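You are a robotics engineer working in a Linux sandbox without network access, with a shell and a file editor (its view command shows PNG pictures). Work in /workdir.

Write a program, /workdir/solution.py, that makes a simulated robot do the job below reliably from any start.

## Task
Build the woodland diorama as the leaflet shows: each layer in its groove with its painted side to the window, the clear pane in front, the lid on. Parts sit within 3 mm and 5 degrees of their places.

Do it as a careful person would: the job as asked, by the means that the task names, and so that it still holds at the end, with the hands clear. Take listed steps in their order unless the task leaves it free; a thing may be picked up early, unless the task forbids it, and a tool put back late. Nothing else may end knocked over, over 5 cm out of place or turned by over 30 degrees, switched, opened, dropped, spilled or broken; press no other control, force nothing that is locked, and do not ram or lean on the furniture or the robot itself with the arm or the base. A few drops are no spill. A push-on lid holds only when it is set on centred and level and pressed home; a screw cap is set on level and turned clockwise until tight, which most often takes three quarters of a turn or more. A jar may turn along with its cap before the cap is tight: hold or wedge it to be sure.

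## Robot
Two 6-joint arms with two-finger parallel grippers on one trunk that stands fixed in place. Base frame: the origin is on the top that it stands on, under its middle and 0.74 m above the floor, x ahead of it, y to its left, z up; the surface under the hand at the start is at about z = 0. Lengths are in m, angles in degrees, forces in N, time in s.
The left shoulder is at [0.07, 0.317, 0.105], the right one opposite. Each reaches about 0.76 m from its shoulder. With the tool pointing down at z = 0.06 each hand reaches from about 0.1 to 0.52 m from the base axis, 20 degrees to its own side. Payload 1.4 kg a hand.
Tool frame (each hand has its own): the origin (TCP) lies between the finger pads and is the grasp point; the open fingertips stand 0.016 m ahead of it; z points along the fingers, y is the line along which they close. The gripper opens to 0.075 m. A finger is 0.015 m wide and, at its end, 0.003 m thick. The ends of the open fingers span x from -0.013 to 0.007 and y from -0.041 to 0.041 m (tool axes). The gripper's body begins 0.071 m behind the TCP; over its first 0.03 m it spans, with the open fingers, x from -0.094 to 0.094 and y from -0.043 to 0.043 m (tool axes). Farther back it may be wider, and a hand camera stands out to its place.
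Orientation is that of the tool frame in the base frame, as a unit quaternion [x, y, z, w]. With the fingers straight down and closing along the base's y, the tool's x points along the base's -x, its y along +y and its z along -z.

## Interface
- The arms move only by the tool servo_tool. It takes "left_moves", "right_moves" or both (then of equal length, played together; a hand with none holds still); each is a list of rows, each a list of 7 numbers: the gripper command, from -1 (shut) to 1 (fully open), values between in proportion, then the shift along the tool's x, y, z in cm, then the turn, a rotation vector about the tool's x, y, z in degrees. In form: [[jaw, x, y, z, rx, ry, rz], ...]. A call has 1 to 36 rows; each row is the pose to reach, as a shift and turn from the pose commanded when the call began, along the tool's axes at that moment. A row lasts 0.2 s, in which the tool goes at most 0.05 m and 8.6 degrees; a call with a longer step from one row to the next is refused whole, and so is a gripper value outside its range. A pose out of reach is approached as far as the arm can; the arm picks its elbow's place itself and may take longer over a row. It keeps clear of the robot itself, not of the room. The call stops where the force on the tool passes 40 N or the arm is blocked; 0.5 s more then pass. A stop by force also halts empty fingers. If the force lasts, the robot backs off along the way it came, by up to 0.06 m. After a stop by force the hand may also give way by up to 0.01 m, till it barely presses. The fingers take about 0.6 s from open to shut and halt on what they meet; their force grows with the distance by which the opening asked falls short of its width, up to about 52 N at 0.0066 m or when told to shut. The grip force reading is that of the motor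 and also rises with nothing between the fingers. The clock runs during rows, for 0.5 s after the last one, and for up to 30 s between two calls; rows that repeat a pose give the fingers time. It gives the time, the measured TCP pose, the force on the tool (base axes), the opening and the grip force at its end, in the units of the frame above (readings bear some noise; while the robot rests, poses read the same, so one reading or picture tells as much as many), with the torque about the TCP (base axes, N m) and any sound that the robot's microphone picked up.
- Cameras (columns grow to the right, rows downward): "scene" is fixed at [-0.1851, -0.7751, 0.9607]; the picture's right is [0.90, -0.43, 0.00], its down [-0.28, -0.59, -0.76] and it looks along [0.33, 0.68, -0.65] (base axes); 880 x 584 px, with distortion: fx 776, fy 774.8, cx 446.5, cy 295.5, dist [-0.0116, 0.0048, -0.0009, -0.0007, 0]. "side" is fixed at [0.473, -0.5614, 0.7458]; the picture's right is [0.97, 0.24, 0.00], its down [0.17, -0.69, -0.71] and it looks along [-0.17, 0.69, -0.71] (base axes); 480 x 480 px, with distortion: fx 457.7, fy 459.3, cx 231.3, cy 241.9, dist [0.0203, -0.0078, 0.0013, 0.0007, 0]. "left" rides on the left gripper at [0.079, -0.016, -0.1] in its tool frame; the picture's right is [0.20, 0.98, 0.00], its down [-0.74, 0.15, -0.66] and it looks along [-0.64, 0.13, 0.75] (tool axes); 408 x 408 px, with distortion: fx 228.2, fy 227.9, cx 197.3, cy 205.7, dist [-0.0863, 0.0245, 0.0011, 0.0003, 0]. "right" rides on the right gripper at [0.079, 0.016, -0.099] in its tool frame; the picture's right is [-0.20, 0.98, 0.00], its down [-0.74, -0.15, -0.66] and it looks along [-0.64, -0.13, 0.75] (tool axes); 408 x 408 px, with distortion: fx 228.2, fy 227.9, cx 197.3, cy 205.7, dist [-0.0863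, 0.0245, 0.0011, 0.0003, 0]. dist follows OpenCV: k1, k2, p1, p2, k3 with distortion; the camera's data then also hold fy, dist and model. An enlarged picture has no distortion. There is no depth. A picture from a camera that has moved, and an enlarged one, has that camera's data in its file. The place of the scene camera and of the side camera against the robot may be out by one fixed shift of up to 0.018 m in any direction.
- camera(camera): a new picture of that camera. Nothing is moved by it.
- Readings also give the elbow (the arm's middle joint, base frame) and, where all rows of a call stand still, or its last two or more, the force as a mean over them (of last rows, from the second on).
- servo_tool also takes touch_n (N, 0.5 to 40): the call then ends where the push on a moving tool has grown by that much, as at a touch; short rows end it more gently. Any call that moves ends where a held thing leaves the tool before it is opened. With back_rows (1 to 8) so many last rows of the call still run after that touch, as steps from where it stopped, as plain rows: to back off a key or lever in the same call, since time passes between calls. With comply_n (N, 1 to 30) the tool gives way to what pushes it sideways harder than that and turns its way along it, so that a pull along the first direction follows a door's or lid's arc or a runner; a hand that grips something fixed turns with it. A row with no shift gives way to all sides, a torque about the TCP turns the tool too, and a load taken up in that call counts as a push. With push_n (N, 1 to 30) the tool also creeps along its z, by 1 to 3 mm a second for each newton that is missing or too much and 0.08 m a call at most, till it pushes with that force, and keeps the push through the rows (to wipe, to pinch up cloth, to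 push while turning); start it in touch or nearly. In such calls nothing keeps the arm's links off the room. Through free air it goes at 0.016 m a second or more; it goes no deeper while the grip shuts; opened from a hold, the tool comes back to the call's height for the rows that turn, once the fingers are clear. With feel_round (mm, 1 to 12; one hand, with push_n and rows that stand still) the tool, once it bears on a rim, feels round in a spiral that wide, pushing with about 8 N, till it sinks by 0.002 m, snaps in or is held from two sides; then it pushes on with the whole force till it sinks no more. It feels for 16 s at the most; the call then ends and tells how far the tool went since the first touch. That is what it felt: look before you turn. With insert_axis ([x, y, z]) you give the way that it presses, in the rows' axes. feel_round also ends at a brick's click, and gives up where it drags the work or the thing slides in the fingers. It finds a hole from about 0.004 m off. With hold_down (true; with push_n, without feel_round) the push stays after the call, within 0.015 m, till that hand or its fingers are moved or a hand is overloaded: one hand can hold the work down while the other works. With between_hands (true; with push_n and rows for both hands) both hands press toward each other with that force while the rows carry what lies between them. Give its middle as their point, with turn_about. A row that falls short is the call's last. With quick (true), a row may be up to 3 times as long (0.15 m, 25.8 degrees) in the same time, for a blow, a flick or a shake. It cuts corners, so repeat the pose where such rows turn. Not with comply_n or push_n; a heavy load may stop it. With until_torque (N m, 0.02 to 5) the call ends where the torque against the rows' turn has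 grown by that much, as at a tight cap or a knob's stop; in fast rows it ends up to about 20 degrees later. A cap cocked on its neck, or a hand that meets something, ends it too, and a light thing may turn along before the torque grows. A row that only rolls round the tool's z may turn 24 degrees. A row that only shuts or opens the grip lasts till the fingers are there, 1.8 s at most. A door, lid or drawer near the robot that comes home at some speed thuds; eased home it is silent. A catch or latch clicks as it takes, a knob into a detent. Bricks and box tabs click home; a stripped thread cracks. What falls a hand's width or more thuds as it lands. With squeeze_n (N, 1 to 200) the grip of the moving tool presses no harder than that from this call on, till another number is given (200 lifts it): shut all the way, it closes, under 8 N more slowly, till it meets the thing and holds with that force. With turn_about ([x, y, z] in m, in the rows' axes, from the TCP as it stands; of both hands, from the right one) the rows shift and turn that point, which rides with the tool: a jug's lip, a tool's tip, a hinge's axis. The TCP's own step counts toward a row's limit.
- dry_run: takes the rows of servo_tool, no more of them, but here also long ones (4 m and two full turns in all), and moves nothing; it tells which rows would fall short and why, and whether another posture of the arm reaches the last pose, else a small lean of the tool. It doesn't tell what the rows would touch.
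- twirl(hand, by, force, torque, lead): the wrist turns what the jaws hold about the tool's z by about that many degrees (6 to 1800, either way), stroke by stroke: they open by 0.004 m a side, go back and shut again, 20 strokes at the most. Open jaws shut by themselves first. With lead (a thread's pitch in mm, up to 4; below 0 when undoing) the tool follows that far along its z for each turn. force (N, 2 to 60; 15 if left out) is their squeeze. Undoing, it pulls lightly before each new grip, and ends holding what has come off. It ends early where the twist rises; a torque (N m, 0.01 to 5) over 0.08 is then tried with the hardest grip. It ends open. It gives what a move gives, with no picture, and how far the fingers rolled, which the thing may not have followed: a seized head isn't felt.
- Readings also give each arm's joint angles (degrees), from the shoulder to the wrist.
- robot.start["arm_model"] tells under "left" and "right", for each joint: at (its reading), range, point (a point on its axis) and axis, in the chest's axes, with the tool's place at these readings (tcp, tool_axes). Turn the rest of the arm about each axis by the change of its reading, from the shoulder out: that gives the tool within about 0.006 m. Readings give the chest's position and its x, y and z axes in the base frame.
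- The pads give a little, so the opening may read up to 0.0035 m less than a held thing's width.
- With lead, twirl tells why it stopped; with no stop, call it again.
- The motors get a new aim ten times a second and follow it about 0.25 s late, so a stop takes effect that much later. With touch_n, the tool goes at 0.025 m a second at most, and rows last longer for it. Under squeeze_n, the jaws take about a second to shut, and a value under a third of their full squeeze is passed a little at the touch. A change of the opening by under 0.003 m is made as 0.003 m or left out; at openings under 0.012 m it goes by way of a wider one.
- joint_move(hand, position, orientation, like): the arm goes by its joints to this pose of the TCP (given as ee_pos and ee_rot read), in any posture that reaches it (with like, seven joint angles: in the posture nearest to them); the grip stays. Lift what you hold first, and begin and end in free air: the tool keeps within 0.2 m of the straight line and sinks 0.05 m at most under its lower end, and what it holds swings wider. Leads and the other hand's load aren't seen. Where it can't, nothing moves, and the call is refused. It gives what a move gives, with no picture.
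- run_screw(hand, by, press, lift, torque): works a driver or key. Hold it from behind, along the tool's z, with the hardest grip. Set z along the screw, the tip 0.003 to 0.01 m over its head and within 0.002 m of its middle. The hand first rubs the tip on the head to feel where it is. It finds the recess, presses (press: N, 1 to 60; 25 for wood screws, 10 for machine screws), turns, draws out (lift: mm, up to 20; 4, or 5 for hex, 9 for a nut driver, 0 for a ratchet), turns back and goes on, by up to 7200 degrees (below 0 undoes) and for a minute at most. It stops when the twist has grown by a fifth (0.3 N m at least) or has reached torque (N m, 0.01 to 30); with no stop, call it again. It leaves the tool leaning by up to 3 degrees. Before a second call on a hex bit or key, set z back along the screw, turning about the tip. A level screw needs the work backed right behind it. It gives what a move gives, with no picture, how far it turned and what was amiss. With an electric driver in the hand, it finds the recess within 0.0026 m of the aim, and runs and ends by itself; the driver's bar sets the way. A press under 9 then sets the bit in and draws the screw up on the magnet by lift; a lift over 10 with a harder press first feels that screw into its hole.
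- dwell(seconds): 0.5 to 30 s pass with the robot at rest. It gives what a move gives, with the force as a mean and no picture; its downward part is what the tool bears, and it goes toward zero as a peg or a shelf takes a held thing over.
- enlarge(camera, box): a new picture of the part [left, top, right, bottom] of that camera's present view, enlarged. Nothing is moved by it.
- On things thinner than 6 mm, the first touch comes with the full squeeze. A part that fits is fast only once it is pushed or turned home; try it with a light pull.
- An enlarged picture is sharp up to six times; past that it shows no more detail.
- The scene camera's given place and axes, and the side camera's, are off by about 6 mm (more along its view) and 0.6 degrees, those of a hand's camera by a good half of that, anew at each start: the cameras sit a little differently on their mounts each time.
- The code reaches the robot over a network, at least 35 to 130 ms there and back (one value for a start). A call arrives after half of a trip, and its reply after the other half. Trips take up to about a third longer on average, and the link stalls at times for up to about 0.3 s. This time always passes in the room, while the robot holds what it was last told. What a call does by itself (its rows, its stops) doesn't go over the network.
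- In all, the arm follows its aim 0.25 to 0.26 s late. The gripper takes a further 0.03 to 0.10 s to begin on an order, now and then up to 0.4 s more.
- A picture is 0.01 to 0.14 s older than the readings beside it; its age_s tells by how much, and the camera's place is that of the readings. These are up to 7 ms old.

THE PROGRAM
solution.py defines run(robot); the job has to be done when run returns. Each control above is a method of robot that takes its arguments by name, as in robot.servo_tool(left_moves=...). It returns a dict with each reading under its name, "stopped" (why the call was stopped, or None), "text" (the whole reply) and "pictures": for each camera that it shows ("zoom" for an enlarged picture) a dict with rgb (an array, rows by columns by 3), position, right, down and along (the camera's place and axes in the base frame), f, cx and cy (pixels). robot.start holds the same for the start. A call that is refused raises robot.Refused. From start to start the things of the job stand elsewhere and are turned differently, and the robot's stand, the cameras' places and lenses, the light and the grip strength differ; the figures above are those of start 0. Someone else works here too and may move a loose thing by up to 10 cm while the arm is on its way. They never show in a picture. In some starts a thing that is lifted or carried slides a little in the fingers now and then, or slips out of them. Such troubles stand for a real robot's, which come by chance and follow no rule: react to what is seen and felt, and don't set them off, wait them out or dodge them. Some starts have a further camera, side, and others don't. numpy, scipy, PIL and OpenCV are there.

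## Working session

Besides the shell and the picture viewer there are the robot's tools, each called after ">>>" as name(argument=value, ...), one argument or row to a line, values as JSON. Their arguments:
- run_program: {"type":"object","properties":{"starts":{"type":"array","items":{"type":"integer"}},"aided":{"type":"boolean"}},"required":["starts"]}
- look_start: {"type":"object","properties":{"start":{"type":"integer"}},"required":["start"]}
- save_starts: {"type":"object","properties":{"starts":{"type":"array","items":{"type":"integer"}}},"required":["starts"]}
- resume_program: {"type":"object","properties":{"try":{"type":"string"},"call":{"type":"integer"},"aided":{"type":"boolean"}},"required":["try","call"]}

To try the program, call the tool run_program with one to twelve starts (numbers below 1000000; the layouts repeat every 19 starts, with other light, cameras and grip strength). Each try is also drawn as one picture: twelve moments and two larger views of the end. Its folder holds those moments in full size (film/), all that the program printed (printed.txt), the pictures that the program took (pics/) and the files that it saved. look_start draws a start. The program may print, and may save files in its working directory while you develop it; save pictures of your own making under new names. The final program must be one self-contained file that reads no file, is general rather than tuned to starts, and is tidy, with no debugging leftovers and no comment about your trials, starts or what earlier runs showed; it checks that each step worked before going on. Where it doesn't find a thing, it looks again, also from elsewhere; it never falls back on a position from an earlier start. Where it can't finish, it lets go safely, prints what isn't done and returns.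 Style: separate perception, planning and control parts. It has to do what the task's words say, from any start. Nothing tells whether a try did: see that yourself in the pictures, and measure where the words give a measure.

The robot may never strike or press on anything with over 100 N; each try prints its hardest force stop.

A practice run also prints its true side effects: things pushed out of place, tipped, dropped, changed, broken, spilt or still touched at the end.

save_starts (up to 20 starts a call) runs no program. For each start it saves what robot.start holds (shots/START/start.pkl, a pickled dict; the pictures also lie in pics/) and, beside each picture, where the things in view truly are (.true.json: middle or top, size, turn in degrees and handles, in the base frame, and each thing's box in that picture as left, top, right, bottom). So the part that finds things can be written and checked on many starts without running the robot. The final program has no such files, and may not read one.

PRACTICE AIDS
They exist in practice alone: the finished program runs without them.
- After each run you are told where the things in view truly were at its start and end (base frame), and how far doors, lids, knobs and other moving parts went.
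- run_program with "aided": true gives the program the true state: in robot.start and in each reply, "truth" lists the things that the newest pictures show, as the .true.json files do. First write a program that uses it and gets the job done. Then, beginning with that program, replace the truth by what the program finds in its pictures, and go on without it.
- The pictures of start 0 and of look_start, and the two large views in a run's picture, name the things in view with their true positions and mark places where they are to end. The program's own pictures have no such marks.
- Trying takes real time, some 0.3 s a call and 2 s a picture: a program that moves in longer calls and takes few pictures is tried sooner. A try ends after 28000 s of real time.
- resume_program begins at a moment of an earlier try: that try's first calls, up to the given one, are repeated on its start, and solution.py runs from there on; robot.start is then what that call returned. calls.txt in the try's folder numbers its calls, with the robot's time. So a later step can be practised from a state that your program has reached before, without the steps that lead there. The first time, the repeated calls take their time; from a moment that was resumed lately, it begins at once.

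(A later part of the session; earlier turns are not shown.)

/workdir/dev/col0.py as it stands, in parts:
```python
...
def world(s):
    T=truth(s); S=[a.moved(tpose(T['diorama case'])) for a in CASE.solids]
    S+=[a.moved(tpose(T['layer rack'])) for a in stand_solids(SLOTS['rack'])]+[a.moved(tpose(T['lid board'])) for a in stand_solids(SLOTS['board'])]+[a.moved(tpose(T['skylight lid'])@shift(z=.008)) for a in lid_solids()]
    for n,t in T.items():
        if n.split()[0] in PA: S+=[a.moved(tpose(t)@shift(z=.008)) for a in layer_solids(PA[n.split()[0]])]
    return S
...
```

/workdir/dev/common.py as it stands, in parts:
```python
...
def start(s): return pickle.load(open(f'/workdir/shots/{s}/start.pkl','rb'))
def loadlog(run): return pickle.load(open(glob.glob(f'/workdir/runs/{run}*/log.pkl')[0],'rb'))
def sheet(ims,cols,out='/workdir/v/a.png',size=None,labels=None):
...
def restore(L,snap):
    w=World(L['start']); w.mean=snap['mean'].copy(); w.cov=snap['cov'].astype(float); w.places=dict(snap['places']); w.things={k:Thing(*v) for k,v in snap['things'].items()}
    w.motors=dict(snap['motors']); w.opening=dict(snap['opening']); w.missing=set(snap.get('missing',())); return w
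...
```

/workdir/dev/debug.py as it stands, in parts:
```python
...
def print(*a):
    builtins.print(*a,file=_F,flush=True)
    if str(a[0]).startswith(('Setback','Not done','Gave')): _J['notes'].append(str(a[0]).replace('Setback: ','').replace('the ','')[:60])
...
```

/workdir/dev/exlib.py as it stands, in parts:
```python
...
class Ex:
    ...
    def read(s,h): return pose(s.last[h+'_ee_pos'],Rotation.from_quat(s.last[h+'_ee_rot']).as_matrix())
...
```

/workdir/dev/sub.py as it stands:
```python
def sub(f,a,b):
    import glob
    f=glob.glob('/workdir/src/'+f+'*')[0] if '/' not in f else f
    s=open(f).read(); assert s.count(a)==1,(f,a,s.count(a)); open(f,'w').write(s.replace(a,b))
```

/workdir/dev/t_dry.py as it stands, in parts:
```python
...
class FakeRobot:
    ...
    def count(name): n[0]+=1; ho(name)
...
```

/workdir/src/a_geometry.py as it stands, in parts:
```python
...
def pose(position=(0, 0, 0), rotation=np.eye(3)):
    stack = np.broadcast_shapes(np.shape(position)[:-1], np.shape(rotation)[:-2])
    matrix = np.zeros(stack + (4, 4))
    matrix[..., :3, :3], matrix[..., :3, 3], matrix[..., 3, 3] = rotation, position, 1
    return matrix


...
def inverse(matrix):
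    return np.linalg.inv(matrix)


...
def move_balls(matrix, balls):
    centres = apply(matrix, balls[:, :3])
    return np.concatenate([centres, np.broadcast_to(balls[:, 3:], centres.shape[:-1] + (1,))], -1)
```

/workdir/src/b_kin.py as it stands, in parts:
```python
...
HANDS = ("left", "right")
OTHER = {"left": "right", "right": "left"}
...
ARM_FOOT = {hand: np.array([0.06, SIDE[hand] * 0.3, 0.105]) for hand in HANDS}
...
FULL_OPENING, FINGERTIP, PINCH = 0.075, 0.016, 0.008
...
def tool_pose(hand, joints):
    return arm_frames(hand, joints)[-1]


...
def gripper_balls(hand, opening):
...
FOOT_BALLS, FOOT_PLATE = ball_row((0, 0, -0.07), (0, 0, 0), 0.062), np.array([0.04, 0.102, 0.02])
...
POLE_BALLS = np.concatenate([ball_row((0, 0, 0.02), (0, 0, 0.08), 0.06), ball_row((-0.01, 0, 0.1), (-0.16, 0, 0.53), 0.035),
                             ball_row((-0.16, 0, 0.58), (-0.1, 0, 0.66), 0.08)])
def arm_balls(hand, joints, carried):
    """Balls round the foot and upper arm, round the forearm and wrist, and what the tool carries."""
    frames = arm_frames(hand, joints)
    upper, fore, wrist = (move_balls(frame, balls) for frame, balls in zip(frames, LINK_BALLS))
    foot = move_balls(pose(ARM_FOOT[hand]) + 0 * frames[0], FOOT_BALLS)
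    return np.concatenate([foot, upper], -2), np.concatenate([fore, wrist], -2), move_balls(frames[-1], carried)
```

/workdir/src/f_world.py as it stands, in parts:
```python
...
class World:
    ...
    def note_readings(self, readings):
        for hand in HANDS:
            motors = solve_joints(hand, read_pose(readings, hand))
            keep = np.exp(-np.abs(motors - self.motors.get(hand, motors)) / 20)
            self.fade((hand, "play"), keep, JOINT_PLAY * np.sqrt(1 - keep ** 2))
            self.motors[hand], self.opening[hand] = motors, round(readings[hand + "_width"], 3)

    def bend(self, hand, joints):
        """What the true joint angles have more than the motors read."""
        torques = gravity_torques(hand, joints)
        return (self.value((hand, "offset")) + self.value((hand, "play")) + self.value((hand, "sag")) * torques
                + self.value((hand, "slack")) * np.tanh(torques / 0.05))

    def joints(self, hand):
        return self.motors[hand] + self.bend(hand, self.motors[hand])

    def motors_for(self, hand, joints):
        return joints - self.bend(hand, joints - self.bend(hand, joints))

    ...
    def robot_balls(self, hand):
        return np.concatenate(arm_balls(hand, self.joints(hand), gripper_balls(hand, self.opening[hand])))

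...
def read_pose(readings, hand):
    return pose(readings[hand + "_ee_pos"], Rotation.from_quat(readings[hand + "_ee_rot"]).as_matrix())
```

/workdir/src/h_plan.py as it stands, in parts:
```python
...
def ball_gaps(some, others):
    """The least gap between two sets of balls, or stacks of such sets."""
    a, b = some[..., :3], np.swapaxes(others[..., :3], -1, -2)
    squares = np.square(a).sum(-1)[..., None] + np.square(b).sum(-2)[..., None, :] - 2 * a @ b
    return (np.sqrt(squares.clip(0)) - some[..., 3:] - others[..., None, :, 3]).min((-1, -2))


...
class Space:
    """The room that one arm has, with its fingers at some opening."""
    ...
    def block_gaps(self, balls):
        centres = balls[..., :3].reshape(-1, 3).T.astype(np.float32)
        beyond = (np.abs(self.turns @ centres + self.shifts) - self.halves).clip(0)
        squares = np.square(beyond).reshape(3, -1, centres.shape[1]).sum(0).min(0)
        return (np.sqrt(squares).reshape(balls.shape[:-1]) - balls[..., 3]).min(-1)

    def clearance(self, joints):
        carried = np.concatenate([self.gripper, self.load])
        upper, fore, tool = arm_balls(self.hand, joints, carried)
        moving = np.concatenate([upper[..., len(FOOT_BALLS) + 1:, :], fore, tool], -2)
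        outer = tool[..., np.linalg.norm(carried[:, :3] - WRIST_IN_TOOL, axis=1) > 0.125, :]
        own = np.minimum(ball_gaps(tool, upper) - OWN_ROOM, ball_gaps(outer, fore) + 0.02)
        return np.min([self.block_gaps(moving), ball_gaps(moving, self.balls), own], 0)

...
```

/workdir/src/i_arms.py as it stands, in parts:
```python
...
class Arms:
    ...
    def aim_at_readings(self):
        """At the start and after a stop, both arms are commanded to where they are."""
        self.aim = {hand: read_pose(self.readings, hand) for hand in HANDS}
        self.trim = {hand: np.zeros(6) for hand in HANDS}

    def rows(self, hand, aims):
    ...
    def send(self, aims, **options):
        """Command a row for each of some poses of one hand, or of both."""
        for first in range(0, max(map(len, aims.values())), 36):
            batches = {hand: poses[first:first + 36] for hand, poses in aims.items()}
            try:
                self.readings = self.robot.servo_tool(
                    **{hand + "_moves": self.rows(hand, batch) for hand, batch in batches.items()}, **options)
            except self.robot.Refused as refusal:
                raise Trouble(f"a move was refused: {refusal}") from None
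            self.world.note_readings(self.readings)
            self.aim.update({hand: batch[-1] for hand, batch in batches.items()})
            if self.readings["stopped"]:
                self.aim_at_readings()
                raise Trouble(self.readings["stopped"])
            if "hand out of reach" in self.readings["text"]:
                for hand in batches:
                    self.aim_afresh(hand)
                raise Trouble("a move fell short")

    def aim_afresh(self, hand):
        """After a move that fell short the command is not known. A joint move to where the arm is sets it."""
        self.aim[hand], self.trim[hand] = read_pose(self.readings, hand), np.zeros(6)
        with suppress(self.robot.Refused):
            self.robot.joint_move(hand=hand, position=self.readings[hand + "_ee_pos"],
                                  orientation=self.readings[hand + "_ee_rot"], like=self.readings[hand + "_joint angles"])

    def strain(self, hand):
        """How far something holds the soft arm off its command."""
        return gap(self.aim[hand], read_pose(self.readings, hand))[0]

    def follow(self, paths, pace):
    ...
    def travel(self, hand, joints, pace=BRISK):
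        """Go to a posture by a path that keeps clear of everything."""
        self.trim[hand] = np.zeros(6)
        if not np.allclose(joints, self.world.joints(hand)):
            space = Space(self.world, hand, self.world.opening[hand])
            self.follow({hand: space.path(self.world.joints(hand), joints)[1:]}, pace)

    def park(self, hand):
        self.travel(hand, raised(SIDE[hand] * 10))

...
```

>>> run_program(
  starts=[194,208,232,209,210,211,212,214,215,216],
)

```text
start 194: the program ran to its end; ended at 706 s after 343 calls; force stops 0; side effects: none; picture: runs/027_start194/film.png
truly, at the start (base frame, m): diorama case middle [0.396, -0.097, 0.082], turned 99.0 degrees; blue sky layer middle [0.304, 0.103, 0.058], turned -105.0 degrees; purple mountain layer middle [0.174, 0.138, 0.058], turned -105.0 degrees; teal hill layer middle [0.226, -0.435, 0.058], turned -87.0 degrees; green fir layer middle [0.392, 0.081, 0.058], turned -105.0 degrees; yellow fence layer middle [0.261, 0.115, 0.058], turned -105.0 degrees; red toadstool layer middle [0.348, 0.092, 0.058], turned -105.0 degrees; black bough layer middle [0.217, 0.126, 0.058], turned -105.0 degrees; clear pane middle [0.184, -0.437, 0.058], turned -87.0 degrees; skylight lid middle [0.348, -0.429, 0.036], turned -87.0 degrees; lid board middle [0.306, -0.431, 0.014], turned -87.0 degrees; ledger paper pad middle [0.58, 0.31, 0.006], turned -93.0 degrees; layer rack middle [0.283, 0.109, 0.014], turned -105.0 degrees; floral paper pad middle [0.58, -0.575, 0.006], turned -88.0 degrees
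truly, at the end (base frame, m): diorama case middle [0.286, -0.145, 0.062], turned -93.0 degrees; blue sky layer middle [0.355, -0.148, 0.072], turned -93.0 degrees; purple mountain layer middle [0.335, -0.148, 0.072], turned -93.0 degrees; teal hill layer middle [0.316, -0.148, 0.072], turned -93.0 degrees; green fir layer middle [0.296, -0.145, 0.072], turned -93.0 degrees; yellow fence layer middle [0.276, -0.146, 0.072], turned -93.0 degrees; red toadstool layer middle [0.255, -0.144, 0.072], turned -93.0 degrees; black bough layer middle [0.235, -0.142, 0.072], turned -93.0 degrees; clear pane middle [0.216, -0.142, 0.072], turned -93.0 degrees; skylight lid middle [0.285, -0.146, 0.125], turned -93.0 degrees; lid board middle [0.306, -0.431, 0.014], turned -87.0 degrees; diorama leaflet middle [0.604, -0.22, 0.133], turned -90.0 degrees; ledger paper pad middle [0.58, 0.31, 0.006], turned -93.0 degrees; layer rack middle [0.283, 0.109, 0.014], turned -105.0 degrees; floral paper pad middle [0.58, -0.575, 0.006], turned -88.0 degrees
done=9 real=988 cpu=165 calls=343

start 208: the program ran to its end; ended at 571 s after 322 calls; force stops 0; side effects: none; picture: runs/027_start208/film.png
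truly, at the start (base frame, m): diorama case middle [0.276, -0.21, 0.062], turned -79.0 degrees; blue sky layer middle [0.268, 0.081, 0.058], turned -102.0 degrees; purple mountain layer middle [0.136, 0.11, 0.058], turned -102.0 degrees; teal hill layer middle [0.208, -0.484, 0.058], turned -80.0 degrees; green fir layer middle [0.356, 0.062, 0.058], turned -102.0 degrees; yellow fence layer middle [0.224, 0.091, 0.058], turned -102.0 degrees; red toadstool layer middle [0.312, 0.071, 0.058], turned -102.0 degrees; black bough layer middle [0.18, 0.1, 0.058], turned -102.0 degrees; clear pane middle [0.166, -0.491, 0.058], turned -80.0 degrees; skylight lid middle [0.328, -0.463, 0.036], turned -80.0 degrees; diorama leaflet middle [0.559, -0.2, 0.133], turned -90.0 degrees; ledger paper pad middle [0.58, 0.31, 0.006], turned -93.0 degrees; lid board middle [0.287, -0.47, 0.014], turned -80.0 degrees; layer rack middle [0.246, 0.086, 0.014], turned -102.0 degrees; floral paper pad middle [0.58, -0.575, 0.006], turned -88.0 degrees
truly, at the end (base frame, m): diorama case middle [0.276, -0.21, 0.062], turned -79.0 degrees; blue sky layer middle [0.345, -0.196, 0.072], turned -79.0 degrees; purple mountain layer middle [0.326, -0.201, 0.072], turned -79.0 degrees; teal hill layer middle [0.306, -0.204, 0.072], turned -79.0 degrees; green fir layer middle [0.286, -0.207, 0.072], turned -79.0 degrees; yellow fence layer middle [0.266, -0.211, 0.072], turned -79.0 degrees; red toadstool layer middle [0.247, -0.216, 0.072], turned -79.0 degrees; black bough layer middle [0.227, -0.219, 0.072], turned -79.0 degrees; clear pane middle [0.208, -0.223, 0.072], turned -79.0 degrees; skylight lid middle [0.276, -0.21, 0.125], turned -79.0 degrees; lid board middle [0.287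, -0.47, 0.014], turned -80.0 degrees; diorama leaflet middle [0.559, -0.2, 0.133], turned -90.0 degrees; ledger paper pad middle [0.58, 0.31, 0.006], turned -93.0 degrees; layer rack middle [0.247, 0.086, 0.014], turned -102.0 degrees; floral paper pad middle [0.58, -0.575, 0.006], turned -88.0 degrees
done=9 real=794 cpu=68 calls=322 this grip does not take clear pane to its place.

start 232: the program ran to its end; ended at 783 s after 390 calls; force stops 0; side effects: none; picture: runs/027_start232/film.png
truly, at the start (base frame, m): diorama case middle [0.396, -0.097, 0.082], turned 99.0 degrees; blue sky layer middle [0.304, 0.103, 0.058], turned -105.0 degrees; purple mountain layer middle [0.174, 0.138, 0.058], turned -105.0 degrees; teal hill layer middle [0.226, -0.435, 0.058], turned -87.0 degrees; green fir layer middle [0.392, 0.081, 0.058], turned -105.0 degrees; yellow fence layer middle [0.261, 0.115, 0.058], turned -105.0 degrees; red toadstool layer middle [0.348, 0.092, 0.058], turned -105.0 degrees; black bough layer middle [0.217, 0.126, 0.058], turned -105.0 degrees; clear pane middle [0.184, -0.437, 0.058], turned -87.0 degrees; skylight lid middle [0.348, -0.429, 0.036], turned -87.0 degrees; lid board middle [0.306, -0.431, 0.014], turned -87.0 degrees; ledger paper pad middle [0.58, 0.31, 0.006], turned -93.0 degrees; layer rack middle [0.283, 0.109, 0.014], turned -105.0 degrees; floral paper pad middle [0.58, -0.575, 0.006], turned -88.0 degrees
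truly, at the end (base frame, m): diorama case middle [0.282, -0.142, 0.062], turned -90.0 degrees; blue sky layer middle [0.353, -0.142, 0.072], turned -90.0 degrees; purple mountain layer middle [0.332, -0.142, 0.072], turned -90.0 degrees; teal hill layer middle [0.312, -0.141, 0.072], turned -90.0 degrees; green fir layer middle [0.293, -0.141, 0.072], turned -90.0 degrees; yellow fence layer middle [0.273, -0.142, 0.072], turned -90.0 degrees; red toadstool layer middle [0.252, -0.141, 0.072], turned -90.0 degrees; black bough layer middle [0.232, -0.141, 0.072], turned -90.0 degrees; clear pane middle [0.213, -0.142, 0.072], turned -90.0 degrees; skylight lid middle [0.282, -0.142, 0.125], turned -90.0 degrees; lid board middle [0.306, -0.431, 0.014], turned -87.0 degrees; diorama leaflet middle [0.604, -0.22, 0.133], turned -90.0 degrees; ledger paper pad middle [0.58, 0.31, 0.006], turned -93.0 degrees; layer rack middle [0.283, 0.109, 0.014], turned -105.0 degrees; floral paper pad middle [0.58, -0.575, 0.006], turned -88.0 degrees
done=9 real=1112 cpu=210 calls=390 no grip stands case up. | red layer caught on rim.

start 209: the program ran to its end; ended at 475 s after 276 calls; force stops 0; side effects: none; picture: runs/027_start209/film.png
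truly, at the start (base frame, m): diorama case middle [0.358, 0.141, 0.062], turned -93.0 degrees; blue sky layer middle [0.339, 0.395, 0.058], turned -103.0 degrees; purple mountain layer middle [0.207, 0.426, 0.058], turned -103.0 degrees; teal hill layer middle [0.258, -0.196, 0.058], turned -106.0 degrees; green fir layer middle [0.426, 0.375, 0.058], turned -103.0 degrees; yellow fence layer middle [0.295, 0.406, 0.058], turned -103.0 degrees; red toadstool layer middle [0.383, 0.385, 0.058], turned -103.0 degrees; black bough layer middle [0.251, 0.416, 0.058], turned -103.0 degrees; clear pane middle [0.218, -0.185, 0.058], turned -106.0 degrees; skylight lid middle [0.375, -0.229, 0.036], turned -106.0 degrees; lid board middle [0.335, -0.218, 0.014], turned -106.0 degrees; layer rack middle [0.317, 0.4, 0.014], turned -103.0 degrees; floral paper pad middle [0.63, -0.325, 0.006], turned -88.0 degrees; door lever middle [-0.111, 0.772, 0.281], turned to -0.0 degrees (shut 0.0, open 40.0); diorama leaflet middle [0.633, 0.05, 0.133], turned -90.0 degrees
truly, at the end (base frame, m): diorama case middle [0.358, 0.141, 0.062], turned -93.0 degrees; blue sky layer middle [0.428, 0.139, 0.072], turned -93.0 degrees; purple mountain layer middle [0.408, 0.138, 0.072], turned -93.0 degrees; teal hill layer middle [0.388, 0.139, 0.072], turned -93.0 degrees; green fir layer middle [0.368, 0.142, 0.072], turned -93.0 degrees; yellow fence layer middle [0.348, 0.141, 0.072], turned -93.0 degrees; red toadstool layer middle [0.328, 0.143, 0.072], turned -93.0 degrees; black bough layer middle [0.308, 0.144, 0.072], turned -93.0 degrees; clear pane middle [0.288, 0.145, 0.072], turned -93.0 degrees; skylight lid middle [0.358, 0.141, 0.125], turned -93.0 degrees; layer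 rack middle [0.318, 0.4, 0.014], turned -103.0 degrees; lid board middle [0.335, -0.218, 0.014], turned -106.0 degrees; floral paper pad middle [0.63, -0.325, 0.006], turned -88.0 degrees; ledger paper pad middle [0.63, 0.56, 0.006], turned -93.0 degrees; diorama leaflet middle [0.633, 0.05, 0.133], turned -90.0 degrees
truly, parts that move: door lever turns from 0 (shut) to 40 (open) degrees: -0 at the start, -0 to -0 on the way, -0 at the end
done=9 real=629 cpu=60 calls=276

start 210: the program ran to its end; ended at 704 s after 445 calls; force stops 0; side effects: none; picture: runs/027_start210/film.png
truly, at the start (base frame, m): diorama case middle [0.3, 0.125, 0.062], turned -66.0 degrees; blue sky layer middle [0.333, 0.415, 0.058], turned -97.0 degrees; purple mountain layer middle [0.199, 0.431, 0.058], turned -97.0 degrees; teal hill layer middle [0.269, -0.213, 0.058], turned -96.0 degrees; green fir layer middle [0.423, 0.404, 0.058], turned -97.0 degrees; yellow fence layer middle [0.289, 0.42, 0.058], turned -97.0 degrees; red toadstool layer middle [0.378, 0.409, 0.058], turned -97.0 degrees; black bough layer middle [0.244, 0.426, 0.058], turned -97.0 degrees; clear pane middle [0.228, -0.209, 0.058], turned -96.0 degrees; skylight lid middle [0.391, -0.226, 0.036], turned -96.0 degrees; lid board middle [0.349, -0.222, 0.014], turned -96.0 degrees; layer rack middle [0.311, 0.418, 0.014], turned -97.0 degrees; floral paper pad middle [0.63, -0.325, 0.006], turned -88.0 degrees; door lever middle [-0.111, 0.772, 0.281], turned to -0.0 degrees (shut 0.0, open 40.0); diorama leaflet middle [0.622, 0.05, 0.133], turned -89.0 degrees
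truly, at the end (base frame, m): diorama case middle [0.3, 0.126, 0.062], turned -66.0 degrees; blue sky layer middle [0.364, 0.154, 0.072], turned -66.0 degrees; purple mountain layer middle [0.346, 0.146, 0.072], turned -66.0 degrees; teal hill layer middle [0.327, 0.139, 0.072], turned -66.0 degrees; green fir layer middle [0.31, 0.129, 0.072], turned -67.0 degrees; yellow fence layer middle [0.29, 0.122, 0.072], turned -66.0 degrees; red toadstool layer middle [0.272, 0.114, 0.072], turned -66.0 degrees; black bough layer middle [0.254, 0.106, 0.072], turned -66.0 degrees; clear pane middle [0.236, 0.097, 0.072], turned -66.0 degrees; skylight lid middle [0.299, 0.126, 0.125], turned -66.0 degrees; lid board middle [0.349, -0.222, 0.014], turned -96.0 degrees; floral paper pad middle [0.63, -0.325, 0.006], turned -88.0 degrees
truly, parts that move: door lever turns from 0 (shut) to 40 (open) degrees: -0 at the start, -0 to -0 on the way, -0 at the end
done=9 real=979 cpu=83 calls=444 a move fell short. | green layer caught on rim. | green layer caught on rim. | green layer caught on rim. | green layer caught on rim. | green layer caught on rim.

start 211: the program ran to its end; ended at 535 s after 291 calls; force stops 0; side effects: none; picture: runs/027_start211/film.png
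truly, at the start (base frame, m): diorama case middle [0.261, -0.261, 0.062], turned -119.0 degrees; blue sky layer middle [0.265, 0.12, 0.058], turned -87.0 degrees; purple mountain layer middle [0.13, 0.114, 0.058], turned -87.0 degrees; teal hill layer middle [0.151, -0.528, 0.058], turned -92.0 degrees; green fir layer middle [0.355, 0.125, 0.058], turned -87.0 degrees; yellow fence layer middle [0.22, 0.118, 0.058], turned -87.0 degrees; red toadstool layer middle [0.31, 0.122, 0.058], turned -87.0 degrees; black bough layer middle [0.175, 0.116, 0.058], turned -87.0 degrees; clear pane middle [0.109, -0.527, 0.058], turned -92.0 degrees; skylight lid middle [0.273, -0.533, 0.036], turned -92.0 degrees; diorama leaflet middle [0.519, -0.247, 0.133], turned -93.0 degrees; ledger paper pad middle [0.53, 0.26, 0.006], turned -93.0 degrees; layer rack middle [0.243, 0.119, 0.014], turned -87.0 degrees; lid board middle [0.231, -0.532, 0.014], turned -92.0 degrees; floral paper pad middle [0.53, -0.625, 0.006], turned -88.0 degrees
truly, at the end (base frame, m): diorama case middle [0.261, -0.261, 0.062], turned -119.0 degrees; blue sky layer middle [0.323, -0.294, 0.072], turned -119.0 degrees; purple mountain layer middle [0.305, -0.285, 0.072], turned -119.0 degrees; teal hill layer middle [0.288, -0.274, 0.072], turned -119.0 degrees; green fir layer middle [0.27, -0.265, 0.072], turned -119.0 degrees; yellow fence layer middle [0.253, -0.256, 0.072], turned -119.0 degrees; red toadstool layer middle [0.235, -0.246, 0.072], turned -119.0 degrees; black bough layer middle [0.218, -0.237, 0.072], turned -119.0 degrees; clear pane middle [0.2, -0.227, 0.072], turned -119.0 degrees; skylight lid middle [0.26, -0.261, 0.125], turned -119.0 degrees; diorama leaflet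 middle [0.519, -0.247, 0.133], turned -93.0 degrees; ledger paper pad middle [0.53, 0.26, 0.006], turned -93.0 degrees; lid board middle [0.231, -0.532, 0.014], turned -92.0 degrees; layer rack middle [0.244, 0.12, 0.014], turned -87.0 degrees; floral paper pad middle [0.53, -0.625, 0.006], turned -88.0 degrees
done=9 real=718 cpu=60 calls=291

start 212: the program ran to its end; ended at 424 s after 257 calls; force stops 0; side effects: none; picture: runs/027_start212/film.png
truly, at the start (base frame, m): diorama case middle [0.274, 0.119, 0.062], turned -62.0 degrees; blue sky layer middle [0.36, 0.37, 0.058], turned -86.0 degrees; purple mountain layer middle [0.226, 0.361, 0.058], turned -86.0 degrees; teal hill layer middle [0.258, -0.228, 0.058], turned -79.0 degrees; green fir layer middle [0.45, 0.376, 0.058], turned -86.0 degrees; yellow fence layer middle [0.315, 0.367, 0.058], turned -86.0 degrees; red toadstool layer middle [0.405, 0.373, 0.058], turned -86.0 degrees; black bough layer middle [0.27, 0.364, 0.058], turned -86.0 degrees; clear pane middle [0.217, -0.236, 0.058], turned -79.0 degrees; skylight lid middle [0.378, -0.205, 0.036], turned -79.0 degrees; lid board middle [0.337, -0.213, 0.014], turned -79.0 degrees; layer rack middle [0.338, 0.368, 0.014], turned -86.0 degrees; floral paper pad middle [0.63, -0.325, 0.006], turned -88.0 degrees; door lever middle [-0.111, 0.772, 0.281], turned to -0.0 degrees (shut 0.0, open 40.0)
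truly, at the end (base frame, m): diorama case middle [0.274, 0.119, 0.062], turned -62.0 degrees; blue sky layer middle [0.335, 0.153, 0.072], turned -62.0 degrees; purple mountain layer middle [0.318, 0.143, 0.072], turned -62.0 degrees; teal hill layer middle [0.3, 0.134, 0.072], turned -62.0 degrees; green fir layer middle [0.283, 0.124, 0.072], turned -62.0 degrees; yellow fence layer middle [0.265, 0.115, 0.072], turned -62.0 degrees; red toadstool layer middle [0.247, 0.105, 0.072], turned -62.0 degrees; black bough layer middle [0.23, 0.095, 0.072], turned -62.0 degrees; clear pane middle [0.212, 0.087, 0.072], turned -62.0 degrees; skylight lid middle [0.274, 0.119, 0.125], turned -62.0 degrees; layer rack middle [0.338, 0.368, 0.014], turned -86.0 degrees; lid board middle [0.337, -0.213, 0.014], turned -79.0 degrees; diorama leaflet middle [0.618, 0.158, 0.133], turned -93.0 degrees; floral paper pad middle [0.63, -0.325, 0.006], turned -88.0 degrees; ledger paper pad middle [0.63, 0.56, 0.006], turned -93.0 degrees
truly, parts that move: door lever turns from 0 (shut) to 40 (open) degrees: -0 at the start, -0 to -0 on the way, -0 at the end
done=9 real=567 cpu=62 calls=257

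start 214: the program ran to its end; ended at 617 s after 342 calls; force stops 0; side effects: none; picture: runs/027_start214/film.png
truly, at the start (base frame, m): diorama case middle [0.275, -0.209, 0.062], turned -79.0 degrees; blue sky layer middle [0.294, 0.157, 0.058], turned -82.0 degrees; purple mountain layer middle [0.16, 0.138, 0.058], turned -82.0 degrees; teal hill layer middle [0.191, -0.445, 0.058], turned -98.0 degrees; green fir layer middle [0.383, 0.17, 0.058], turned -82.0 degrees; yellow fence layer middle [0.249, 0.151, 0.058], turned -82.0 degrees; red toadstool layer middle [0.338, 0.163, 0.058], turned -82.0 degrees; black bough layer middle [0.205, 0.145, 0.058], turned -82.0 degrees; clear pane middle [0.149, -0.439, 0.058], turned -98.0 degrees; skylight lid middle [0.311, -0.462, 0.036], turned -98.0 degrees; diorama leaflet middle [0.577, -0.165, 0.133], turned -88.0 degrees; ledger paper pad middle [0.58, 0.31, 0.006], turned -93.0 degrees; layer rack middle [0.272, 0.154, 0.014], turned -82.0 degrees; lid board middle [0.27, -0.456, 0.014], turned -98.0 degrees; floral paper pad middle [0.58, -0.575, 0.006], turned -88.0 degrees
truly, at the end (base frame, m): diorama case middle [0.275, -0.209, 0.062], turned -79.0 degrees; blue sky layer middle [0.344, -0.196, 0.072], turned -79.0 degrees; purple mountain layer middle [0.324, -0.2, 0.072], turned -79.0 degrees; teal hill layer middle [0.305, -0.204, 0.072], turned -79.0 degrees; green fir layer middle [0.285, -0.207, 0.072], turned -79.0 degrees; yellow fence layer middle [0.265, -0.21, 0.072], turned -79.0 degrees; red toadstool layer middle [0.245, -0.214, 0.072], turned -79.0 degrees; black bough layer middle [0.226, -0.218, 0.072], turned -79.0 degrees; clear pane middle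 [0.207, -0.224, 0.072], turned -79.0 degrees; skylight lid middle [0.275, -0.21, 0.125], turned -79.0 degrees; lid board middle [0.27, -0.456, 0.014], turned -98.0 degrees; layer rack middle [0.272, 0.154, 0.014], turned -82.0 degrees; diorama leaflet middle [0.577, -0.165, 0.133], turned -88.0 degrees; ledger paper pad middle [0.58, 0.31, 0.006], turned -93.0 degrees; floral paper pad middle [0.58, -0.575, 0.006], turned -88.0 degrees
done=9 real=824 cpu=88 calls=342 stopped in row 23 (right hand): held thing left tool; comman

start 215: the program ran to its end; ended at 467 s after 273 calls; force stops 0; side effects: none; picture: runs/027_start215/film.png
truly, at the start (base frame, m): diorama case middle [0.365, 0.133, 0.062], turned -93.0 degrees; blue sky layer middle [0.355, 0.412, 0.058], turned -103.0 degrees; purple mountain layer middle [0.224, 0.443, 0.058], turned -103.0 degrees; teal hill layer middle [0.253, -0.211, 0.058], turned -109.0 degrees; green fir layer middle [0.443, 0.391, 0.058], turned -103.0 degrees; yellow fence layer middle [0.312, 0.422, 0.058], turned -103.0 degrees; red toadstool layer middle [0.399, 0.402, 0.058], turned -103.0 degrees; black bough layer middle [0.268, 0.432, 0.058], turned -103.0 degrees; clear pane middle [0.213, -0.198, 0.058], turned -109.0 degrees; skylight lid middle [0.369, -0.25, 0.036], turned -109.0 degrees; lid board middle [0.329, -0.237, 0.014], turned -109.0 degrees; floral paper pad middle [0.63, -0.325, 0.006], turned -88.0 degrees; layer rack middle [0.334, 0.417, 0.014], turned -103.0 degrees; door lever middle [-0.111, 0.772, 0.281], turned to -0.0 degrees (shut 0.0, open 40.0)
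truly, at the end (base frame, m): diorama case middle [0.365, 0.133, 0.062], turned -93.0 degrees; blue sky layer middle [0.435, 0.13, 0.072], turned -93.0 degrees; purple mountain layer middle [0.415, 0.131, 0.072], turned -93.0 degrees; teal hill layer middle [0.395, 0.131, 0.072], turned -93.0 degrees; green fir layer middle [0.375, 0.134, 0.072], turned -93.0 degrees; yellow fence layer middle [0.355, 0.134, 0.072], turned -93.0 degrees; red toadstool layer middle [0.335, 0.135, 0.072], turned -93.0 degrees; black bough layer middle [0.315, 0.136, 0.072], turned -93.0 degrees; clear pane middle [0.295, 0.138, 0.072], turned -93.0 degrees; skylight lid middle [0.365, 0.134, 0.125], turned -93.0 degrees; layer rack middle [0.334, 0.417, 0.014], turned -103.0 degrees; lid board middle [0.329, -0.237, 0.014], turned -109.0 degrees; floral paper pad middle [0.63, -0.325, 0.006], turned -88.0 degrees; diorama leaflet middle [0.632, 0.094, 0.133], turned -90.0 degrees; ledger paper pad middle [0.63, 0.56, 0.006], turned -93.0 degrees
truly, parts that move: door lever turns from 0 (shut) to 40 (open) degrees: -0 at the start, -0 to -0 on the way, -0 at the end
done=9 real=635 cpu=59 calls=273

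start 216: the program ran to its end; ended at 607 s after 359 calls; force stops 0; side effects: none; picture: runs/027_start216/film.png
truly, at the start (base frame, m): diorama case middle [0.283, -0.258, 0.062], turned -82.0 degrees; blue sky layer middle [0.248, 0.076, 0.058], turned -81.0 degrees; purple mountain layer middle [0.115, 0.055, 0.058], turned -81.0 degrees; teal hill layer middle [0.186, -0.538, 0.058], turned -89.0 degrees; green fir layer middle [0.337, 0.091, 0.058], turned -81.0 degrees; yellow fence layer middle [0.204, 0.069, 0.058], turned -81.0 degrees; red toadstool layer middle [0.293, 0.083, 0.058], turned -81.0 degrees; black bough layer middle [0.159, 0.062, 0.058], turned -81.0 degrees; clear pane middle [0.144, -0.539, 0.058], turned -89.0 degrees; skylight lid middle [0.308, -0.536, 0.036], turned -89.0 degrees; diorama leaflet middle [0.525, -0.24, 0.133], turned -90.0 degrees; ledger paper pad middle [0.53, 0.26, 0.006], turned -93.0 degrees; layer rack middle [0.227, 0.073, 0.014], turned -81.0 degrees; lid board middle [0.266, -0.537, 0.014], turned -89.0 degrees; floral paper pad middle [0.53, -0.625, 0.006], turned -88.0 degrees
truly, at the end (base frame, m): diorama case middle [0.283, -0.258, 0.062], turned -82.0 degrees; blue sky layer middle [0.353, -0.249, 0.072], turned -82.0 degrees; purple mountain layer middle [0.333, -0.251, 0.072], turned -82.0 degrees; teal hill layer middle [0.313, -0.255, 0.072], turned -82.0 degrees; green fir layer middle [0.293, -0.256, 0.072], turned -82.0 degrees; yellow fence layer middle [0.274, -0.261, 0.072], turned -82.0 degrees; red toadstool layer middle [0.254, -0.262, 0.072], turned -82.0 degrees; black bough layer middle [0.234, -0.265, 0.072], turned -82.0 degrees; clear pane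 middle [0.214, -0.267, 0.072], turned -82.0 degrees; skylight lid middle [0.283, -0.259, 0.125], turned -82.0 degrees; diorama leaflet middle [0.525, -0.24, 0.133], turned -90.0 degrees; ledger paper pad middle [0.53, 0.26, 0.006], turned -93.0 degrees; lid board middle [0.266, -0.537, 0.014], turned -89.0 degrees; layer rack middle [0.227, 0.073, 0.014], turned -81.0 degrees; floral paper pad middle [0.53, -0.625, 0.006], turned -88.0 degrees
done=9 real=824 cpu=62 calls=359 this grip does not take clear pane to its place.
```

```bash
cd /workdir && cp -r src old/src_027; sed -i '2d' dev/t_dry.py; echo "Scout.inspect_case=lambda s:None" >> dev/t_dry.py; grep -h INSPECT runs/027*/debug.txt | cut -c1-70 | tr '\n' ' ' | sed 's/  */ /g; s/INSPECT//g'; echo; grep -n -m2 -B22 'Setback: the green layer caught' runs/027_start210/debug.txt | cut -c1-150 | sed 's/  */ /g' | tail -24
```

```text
  [ 0.6 0. 0.3 -0.1 -0.2 0.1]  [-0.2 0.1 0. 0. 0. 0. ]  [-0.3 0. 0. 0. 0. 0. ]  [ 0.9 0.2 0. 0. 0. -0.1]  [ 0.4 -1.1 0. 0. 0. 0. ]  [ 0.8 -0.2 0. 0. 0. -0.1]  [0.3 1.8 0. 0. 0. 0.2]  [-0.1 -0.7 0. 0. 0. 0. ]  [-0.4 0.8 0. 0. 0. -0.1]  [0.3 0. 0. 0. 0. 0. ]  [-0.1 -0.1 0.4 0. -0.7 0.1]  [ 0.9 0.3 1. 0. -0.4 -0.2]  [-0.2 -1. 0. 0. 0. 0. ] 
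--
373- fit#188 left green layer 0.81 n175 c0.93/152 [ 0.2 -0.1 0.1 0. -0.2 0. ]
374- fit#189 right case 0.77 n889 c0.72/1014 [-0.2 0.8 0.2 0.1 0.1 0. ]
375- fit#190 right green layer 0.70 n212 c0.73/146 [ 0.1 0. -0.1 0. -0.1 0. ]
376- off seat [ -2.3 -2.3 106.5 -0.8 0.4 -0.5] in hand [ 0.1 0.3 0.6 0.2 -0.2 0.1]
377- call184 right rows12 lag [-0.2 1.3 -3.4 4. -0.2 -2.4] strain 5.1 F [0.0, -0.6, 0.5] w 0.0034 
378- fit#191 left case 0.72 n415 c0.80/867 [ 0.1 -0.1 0. -0.1 0.1 0. ]
379- fit#192 left green layer 0.80 n164 c0.94/156 [-0.9 0. 1. 0. 0.6 0. ]
380- fit#193 right case 0.73 n892 c0.71/1044 [ 0.3 0.2 -0.7 0. 0. -0.1]
381- fit#194 right green layer 0.76 n211 c0.73/139 [ 0.2 0.2 -0.2 0. -0.1 -0.1]
382- off seat [-2.8 -1. 83.5 -0.1 1. -0.9] in hand [-0.5 0.4 1. 0.2 0.3 0. ]
383- call187 right rows3 lag [-0.2 1.3 -3.9 5.1 -0.7 -3. ] strain 4.7 F [-3.2, -1.2, 0.2] w 0.0034 
384- call188 right rows3 lag [-0.2 1.2 -3.8 4.9 -1.1 -2.8] strain 4.6 F [0.2, -0.2, -0.4] w 0.0034 
385- call189 right rows3 lag [-0.1 1. -3.6 4.7 -1.2 -2.6] strain 4.6 F [-2.3, -0.8, 0.2] w 0.0034 
386- call190 right rows3 lag [-0.2 1. -3.8 5. -1.3 -2.6] strain 5.0 F [-0.4, -0.3, 0.0] w 0.0034 
387- settled 1.6 in 4
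388- call191 right rows8 lag [-0. 1.3 -3.7 4.7 -1.8 -2.4] strain 3.3 F [2.7, -2.3, 3.6] w 0.0034 
389- fit#195 left case 0.73 n406 c0.84/829 [ 0. -0.1 0.1 -0.1 0. 0. ]
390- fit#196 left green layer 0.81 n160 c0.92/158 [ 0.9 0.7 0.5 0.2 -0.1 0.1]
391- fit#197 right case 0.75 n899 c0.69/1033 [-0.7 -1. -0.1 0. 0. 0.1]
392- fit#198 right green layer 0.74 n209 c0.75/145 [ 0. -0.2 0. 0. 0. 0.1]
393- off seat [-1.8 -0.7 78.1 0.3 1.2 0.2] in hand [0.4 0.3 0.9 0.2 0.1 0.1]
394- call194 right rows7 lag [ 0.1 1.1 -4. 4.5 -0.9 -2.4] strain 6.6 F [-0.5, 0.1, -0.1] w 0.0034 
395:Setback: the green layer caught on the rim.
```

```bash
cd /workdir && grep -B5 -A14 'Setback: a move fell' runs/027_start210/debug.txt | grep -v fit# | cut -c1-420 | sed 's/  */ /g'; grep -n joint_move runs/027_start210/calls.txt runs/025_start198/calls.txt | cut -c1-300;  grep -B3 -A12 'Setback: a move fell' runs/025_start198/debug.txt | grep -v fit# | cut -c1-420 | sed 's/  */ /g'
```

```text
pick ['purple layer'] t=123.4 real=196 call=67
 call68 left rows15 lag [-0.1 -0.4 0.7 -1.4 0.6 0.4] strain 2.2 F [0.8, -0.7, 1.7] w 0.0361 
 call69 right rows2 lag [-0. 0.1 0.2 0.2 0. -0.1] strain 2.5 F [-1.2, -0.5, -0.1] w 0.0359 
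 call70 right rows18 lag [ 1.2 8.8 0. -2.5 -2.4 1.9] strain 94.2 F [-0.3, -0.4, 0.5] w 0.0359 
 TEXT right hand out of reach, approached as far as the arm can: row 12 (row 12: the arm would meet the other arm; short by 0.012 m and 2.0 degrees)
Setback: a move fell short.
take_stock ['purple layer'] t=132.8 real=203 call=70
locate ['rack'] t=132.8 real=203 call=70
locate ['case'] t=132.8 real=204 call=71
 call74 left rows32 lag [ 0. 0.1 -0.1 0.4 -0.7 0.6] strain 2.0 F [0.0, -0.7, 0.6] w 0.0361 
pick ['purple layer'] t=141.0 real=212 call=75
 call76 left rows36 lag [-0.2 0.4 -0.5 0.9 1. -0.9] strain 2.2 F [1.0, -0.1, 1.5] w 0.0361 
 call77 left rows3 lag [ 0.3 -0.2 0.3 -0. 0.3 0.1] strain 2.4 F [0.6, 0.0, -1.2] w 0.0361 
 call78 right rows2 lag [ 0. -0.1 -0.2 0.8 0.3 -0.1] strain 1.7 F [0.5, -0.9, 0.1] w 0.0359 
 call79 right rows7 lag [ 0.1 -0.6 0.7 0.4 0.3 -0.7] strain 3.6 F [-0.5, -4.7, -0.2] w 0.0359 
runs/027_start210/calls.txt:443:443 699.6 s joint_move
runs/025_start198/calls.txt:231:231 416.4 s joint_move
runs/025_start198/calls.txt:234:234 419.2 s joint_move
 call232 right rows2 lag [-0. 0. -0.1 -0. 0.1 -0. ] strain 0.9 F [-1.0, -2.1, 0.0] w 0.0364 
 call233 right rows7 lag [-2. -1. -5.2 6.2 4.4 5.2] strain 32.0 F [0.1, 2.5, 0.3] w 0.0364 
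 TEXT right hand out of reach, approached as far as the arm can: row 1 (row 1: the arm would meet the other arm; short by 0.004 m and 1.0 degrees)
Setback: a move fell short.
take_stock ['black layer'] t=418.4 real=457 call=234
locate ['rack'] t=418.4 real=457 call=234
locate ['case'] t=418.4 real=458 call=235
 call237 left rows25 lag [ 0.6 0. 0.1 -0.7 -0.3 -0.5] strain 3.4 F [-0.1, -0.5, 1.3] w 0.013 
pick ['black layer'] t=425.4 real=463 call=238
 call239 right rows19 lag [ 0.2 0. 0.2 -0.7 -0.7 -0.2] strain 1.5 F [-0.1, 1.4, 1.5] w 0.0364 
 call240 left rows2 lag [ 0.7 -0. 0.1 -0.7 -0.5 -0.5] strain 3.5 F [-0.1, 0.1, 0.5] w 0.0359 
 call241 left rows23 lag [ 0.3 0.2 -0.3 0.5 -0.6 0.9] strain 1.4 F [0.1, -0.8, -0.9] w 0.0359 
```

```bash
cd /workdir/dev && export OMP_NUM_THREADS=1 OPENBLAS_NUM_THREADS=1; python3 - <<'E'
from sub import sub
sub('i_','''        self.trim = {hand: np.zeros(6) for hand in HANDS}
''','''        self.trim, self.aim_unknown = {hand: np.zeros(6) for hand in HANDS}, set()
''')
sub('i_','''                for hand in batches:
                    self.aim_afresh(hand)
''','''                for hand in batches:
                    self.aim[hand], self.trim[hand] = read_pose(self.readings, hand), np.zeros(6)
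                    self.aim_unknown.add(hand)
''')
f='/workdir/src/i_arms.py'; s=open(f).read()
s=s[:s.index('    def aim_afresh')]+'''    def aim_afresh(self, hand):
        """After a move that fell short the command is only roughly known. A joint move in free air sets it."""
        aim = self.aim[hand]
        with suppress(self.robot.Refused):
            self.readings = self.robot.joint_move(
                hand=hand, position=aim[:3, 3].tolist(), orientation=Rotation.from_matrix(aim[:3, :3]).as_quat().tolist(),
                like=self.readings[hand + "_joint angles"])
            self.world.note_readings(self.readings)
            self.aim_unknown.discard(hand)

'''+s[s.index('    def strain'):]
open(f,'w').write(s)
sub('i_','''joints)[1:]}, pace)
''','''joints)[1:]}, pace)
        if hand in self.aim_unknown:
            self.aim_afresh(hand)
''')
E
grep -h "TEXT.*out of reach" ../runs/02[4-7]*/debug.txt | sed 's/.*can: //' | cut -c1-110
cat > t_meet.py <<'E'
from common import *
import re
for f in sorted(glob.glob('/workdir/runs/'+sys.argv[1]+'/debug.txt')):
  for m in re.finditer(r'call(\d+) (\w+) .*\n.*TEXT.*row (\d+): the arm would meet the other arm',open(f).read()):
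    n,h,row=int(m[1]),m[2],int(m[3]); L=pickle.load(open(f.replace('debug.txt','log.pkl'),'rb')); z=[c for c in L['calls'] if c[3]==n][0][2]; w=restore(L,L['end']); w.note_readings(z)
    for lab,J in (('motor',w.motors),('true',{k:w.joints(k) for k in HANDS})):
        A,B=[arm_balls(k,J[k],gripper_balls(k,w.opening[k])) for k in(h,OTHER[h])]
        G=np.array([[ball_gaps(a,b) for b in B] for a in A]); i,j=np.unravel_index(G.argmin(),G.shape)
        D=np.linalg.norm(A[i][:,None,:3]-B[j][:,:3],axis=2)-A[i][:,3:]-B[j][:,3]; a,b=np.unravel_index(D.argmin(),D.shape)
        print(f.split('/')[3],n,h,lab,round(G.min()*1000),'parts',i,j,*[(move_balls(inverse(tool_pose(k,J[k])),X)[x]*1000).round() for k,X,x in((h,A[i],a),(OTHER[h],B[j],b))])
E
python3 t_meet.py '02[4-7]*'
```

```text
row 3 (row 3: the arm would meet the robot's body; short by 0.006 m and 0.0 degrees)
row 1 (row 1: the arm would meet the robot's body; short by 0.006 m and 2.0 degrees)
row 5 (row 5: the arm would meet the robot's body; short by 0.006 m and 0.0 degrees)
row 6 (row 6: the arm would meet the other arm; short by 0.004 m and 0.0 degrees)
row 1 (row 1: the arm would meet the other arm; short by 0.004 m and 1.0 degrees)
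row 12 (row 12: the arm would meet the other arm; short by 0.012 m and 2.0 degrees)
row 5 (row 5: the arm would meet the other arm; short by 0.034 m and 7.0 degrees)
025_start198 230 right motor -7 parts 2 0 [  88.   18. -110.   27.] [ 84. 371. -59.  45.]
025_start198 230 right true 4 parts 2 0 [  88.   18. -110.   27.] [102. 362. -55.  45.]
025_start198 233 right motor -7 parts 2 0 [  88.   18. -110.   27.] [ 85. 370. -59.  45.]
025_start198 233 right true 4 parts 2 0 [  88.   18. -110.   27.] [103. 362. -56.  45.]
027_start210 70 right motor 6 parts 2 0 [-85.  34. -82.  18.] [-224.  201. -209.   60.]
027_start210 70 right true 42 parts 2 0 [-85.  34. -82.  18.] [-236.  193. -216.   60.]
027_start210 442 left motor 9 parts 2 1 [-85.  34. -82.  18.] [ -76.    2. -209.   45.]
027_start210 442 left true 31 parts 2 1 [-80.  22. -64.  16.] [ -51.  -15. -238.   44.]
```

```bash
cd /workdir/dev && export OMP_NUM_THREADS=1 OPENBLAS_NUM_THREADS=1; grep -B30 'call230 ' ../runs/025_start198/debug.txt | grep -v fit# | cut -c1-90 | sed 's/  */ /g' | tail -12; python3 - <<'E'
from sub import sub
sub('h_p','''without=(), partner=None):
        """Things, or the other hand, named in without do not count; partner stands in for the other arm."""
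''','''without=(), partner_postures=None):
        """Things, or the other hand, named in without do not count. The other arm may be given other postures."""
''')
sub('h_p','''        if partner is None:
            other = OTHER[hand]
            partner = move_balls(pose(ARM_FOOT[other]), FOOT_BALLS) if other in without else world.robot_balls(other)
        self.balls = np.concatenate([POLE_BALLS, partner])
''','''        other = OTHER[hand]
        postures = world.joints(other) if partner_postures is None else partner_postures
        partner = [np.concatenate(arm_balls(other, joints, gripper_balls(other, world.opening[other])[::2]), -2).reshape(-1, 4)
                   for joints in (postures, world.motors_for(other, postures))]
        self.balls, self.balls_as_read = (np.r_[POLE_BALLS, balls[:len(FOOT_BALLS) if other in without else None]]
                                          for balls in partner)
''')
sub('h_p','''    def clearance(self, joints):
''','''    def clearance(self, joints):
        """The robot keeps clear of itself by its readings, so there must be room by those as well as truly."""
''')
sub('h_p','''        return np.min([self.block_gaps(moving), ball_gaps(moving, self.balls), own], 0)
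''','''        as_read = np.concatenate(arm_balls(self.hand, joints - self.world.bend(self.hand, joints), self.gripper[::2]), -2)
        return np.min([self.block_gaps(moving), ball_gaps(moving, self.balls), own,
                       ball_gaps(as_read, self.balls_as_read) + 0.005], 0)
''')
sub('h_p','''            partner = np.concatenate(arm_balls(giver, giving[place], giver_space.gripper))
''','')
sub('h_p',"[name], partner).clearance","[name], giving[place]).clearance")
sub('h_p','''    partner = np.concatenate(arm_balls(other, stops, gripper_balls(other, 0.03)[::2]), -2)
    space = Space(world, hand, FULL_OPENING, partner=partner.reshape(-1, 4))
''','''    partner = arm_balls(other, stops[-1], gripper_balls(other, 0.03)[::2])
    space = Space(world, hand, FULL_OPENING, partner_postures=stops)
''')
sub('h_p',"[partner[-1], POLE_BALLS,","[*partner, POLE_BALLS,")
E
python3 - <<'E'
from common import *
g=gripper_balls('left',.03); print(len(g)); print((g[-30:]*1000).round().astype(int)[(len(g)-30)%2::2].tolist()); print((g[:,3]>.008).sum())
E
```

```text
check_seated ['red layer'] t=397.3 real=438 call=219
 SEATED red layer [0. 0. 0. 0. 0. 0.]
pick ['black layer'] t=397.3 real=440 call=221
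 call222 left rows19 lag [ 0.3 -0.1 -0. -0.4 -0.9 0.6] strain 2.5 F [0.2, -0.8, -1.
 call223 right rows2 lag [ 0. -0.2 0.1 0.2 -0.1 -0. ] strain 0.9 F [0.0, 0.4, -0.5
 call224 right rows17 lag [-0.1 -0. 0.7 -1.1 -0.5 0.5] strain 2.4 F [0.2, 0.4, 1.1
 call226 right rows8 lag [-0. 0.1 0.5 -0.9 -0.3 -0.3] strain 2.0 F [-1.2, -2.2, 1.
 call228 right rows3 lag [-0.1 -0.1 0.9 -1.2 -0.3 -0.4] strain 2.4 F [-0.1, -1.9, 0.
 settled 1.1 in 1
 call229 right rows2 lag [-0.1 -0. 0.5 -0.5 -0. -0.3] strain 2.4 F [0.2, 0.6, 1.2]
 grip right pinch [53. 0. 87.] z [-0.94, -0.0, -0.34] w 0.0034 58.5
 call230 right rows11 lag [-0.6 -0.8 -2.1 2.8 1.5 1.7] strain 16.5 F [-0.9, -1.0, 
126
[[-22, 31, -64, 16], [-44, 0, -110, 39], [-44, 0, -170, 39], [-82, 0, -100, 20], [-10, 0, -110, 16], [29, -7, -110, 16], [68, -14, -110, 16], [88, -18, -110, 27], [-64, -34, -82, 18], [-21, -34, -82, 18], [-85, 0, -82, 18], [-42, 0, -82, 18], [1, 0, -82, 18], [-64, 34, -82, 18], [-21, 34, -82, 18]]
58
```

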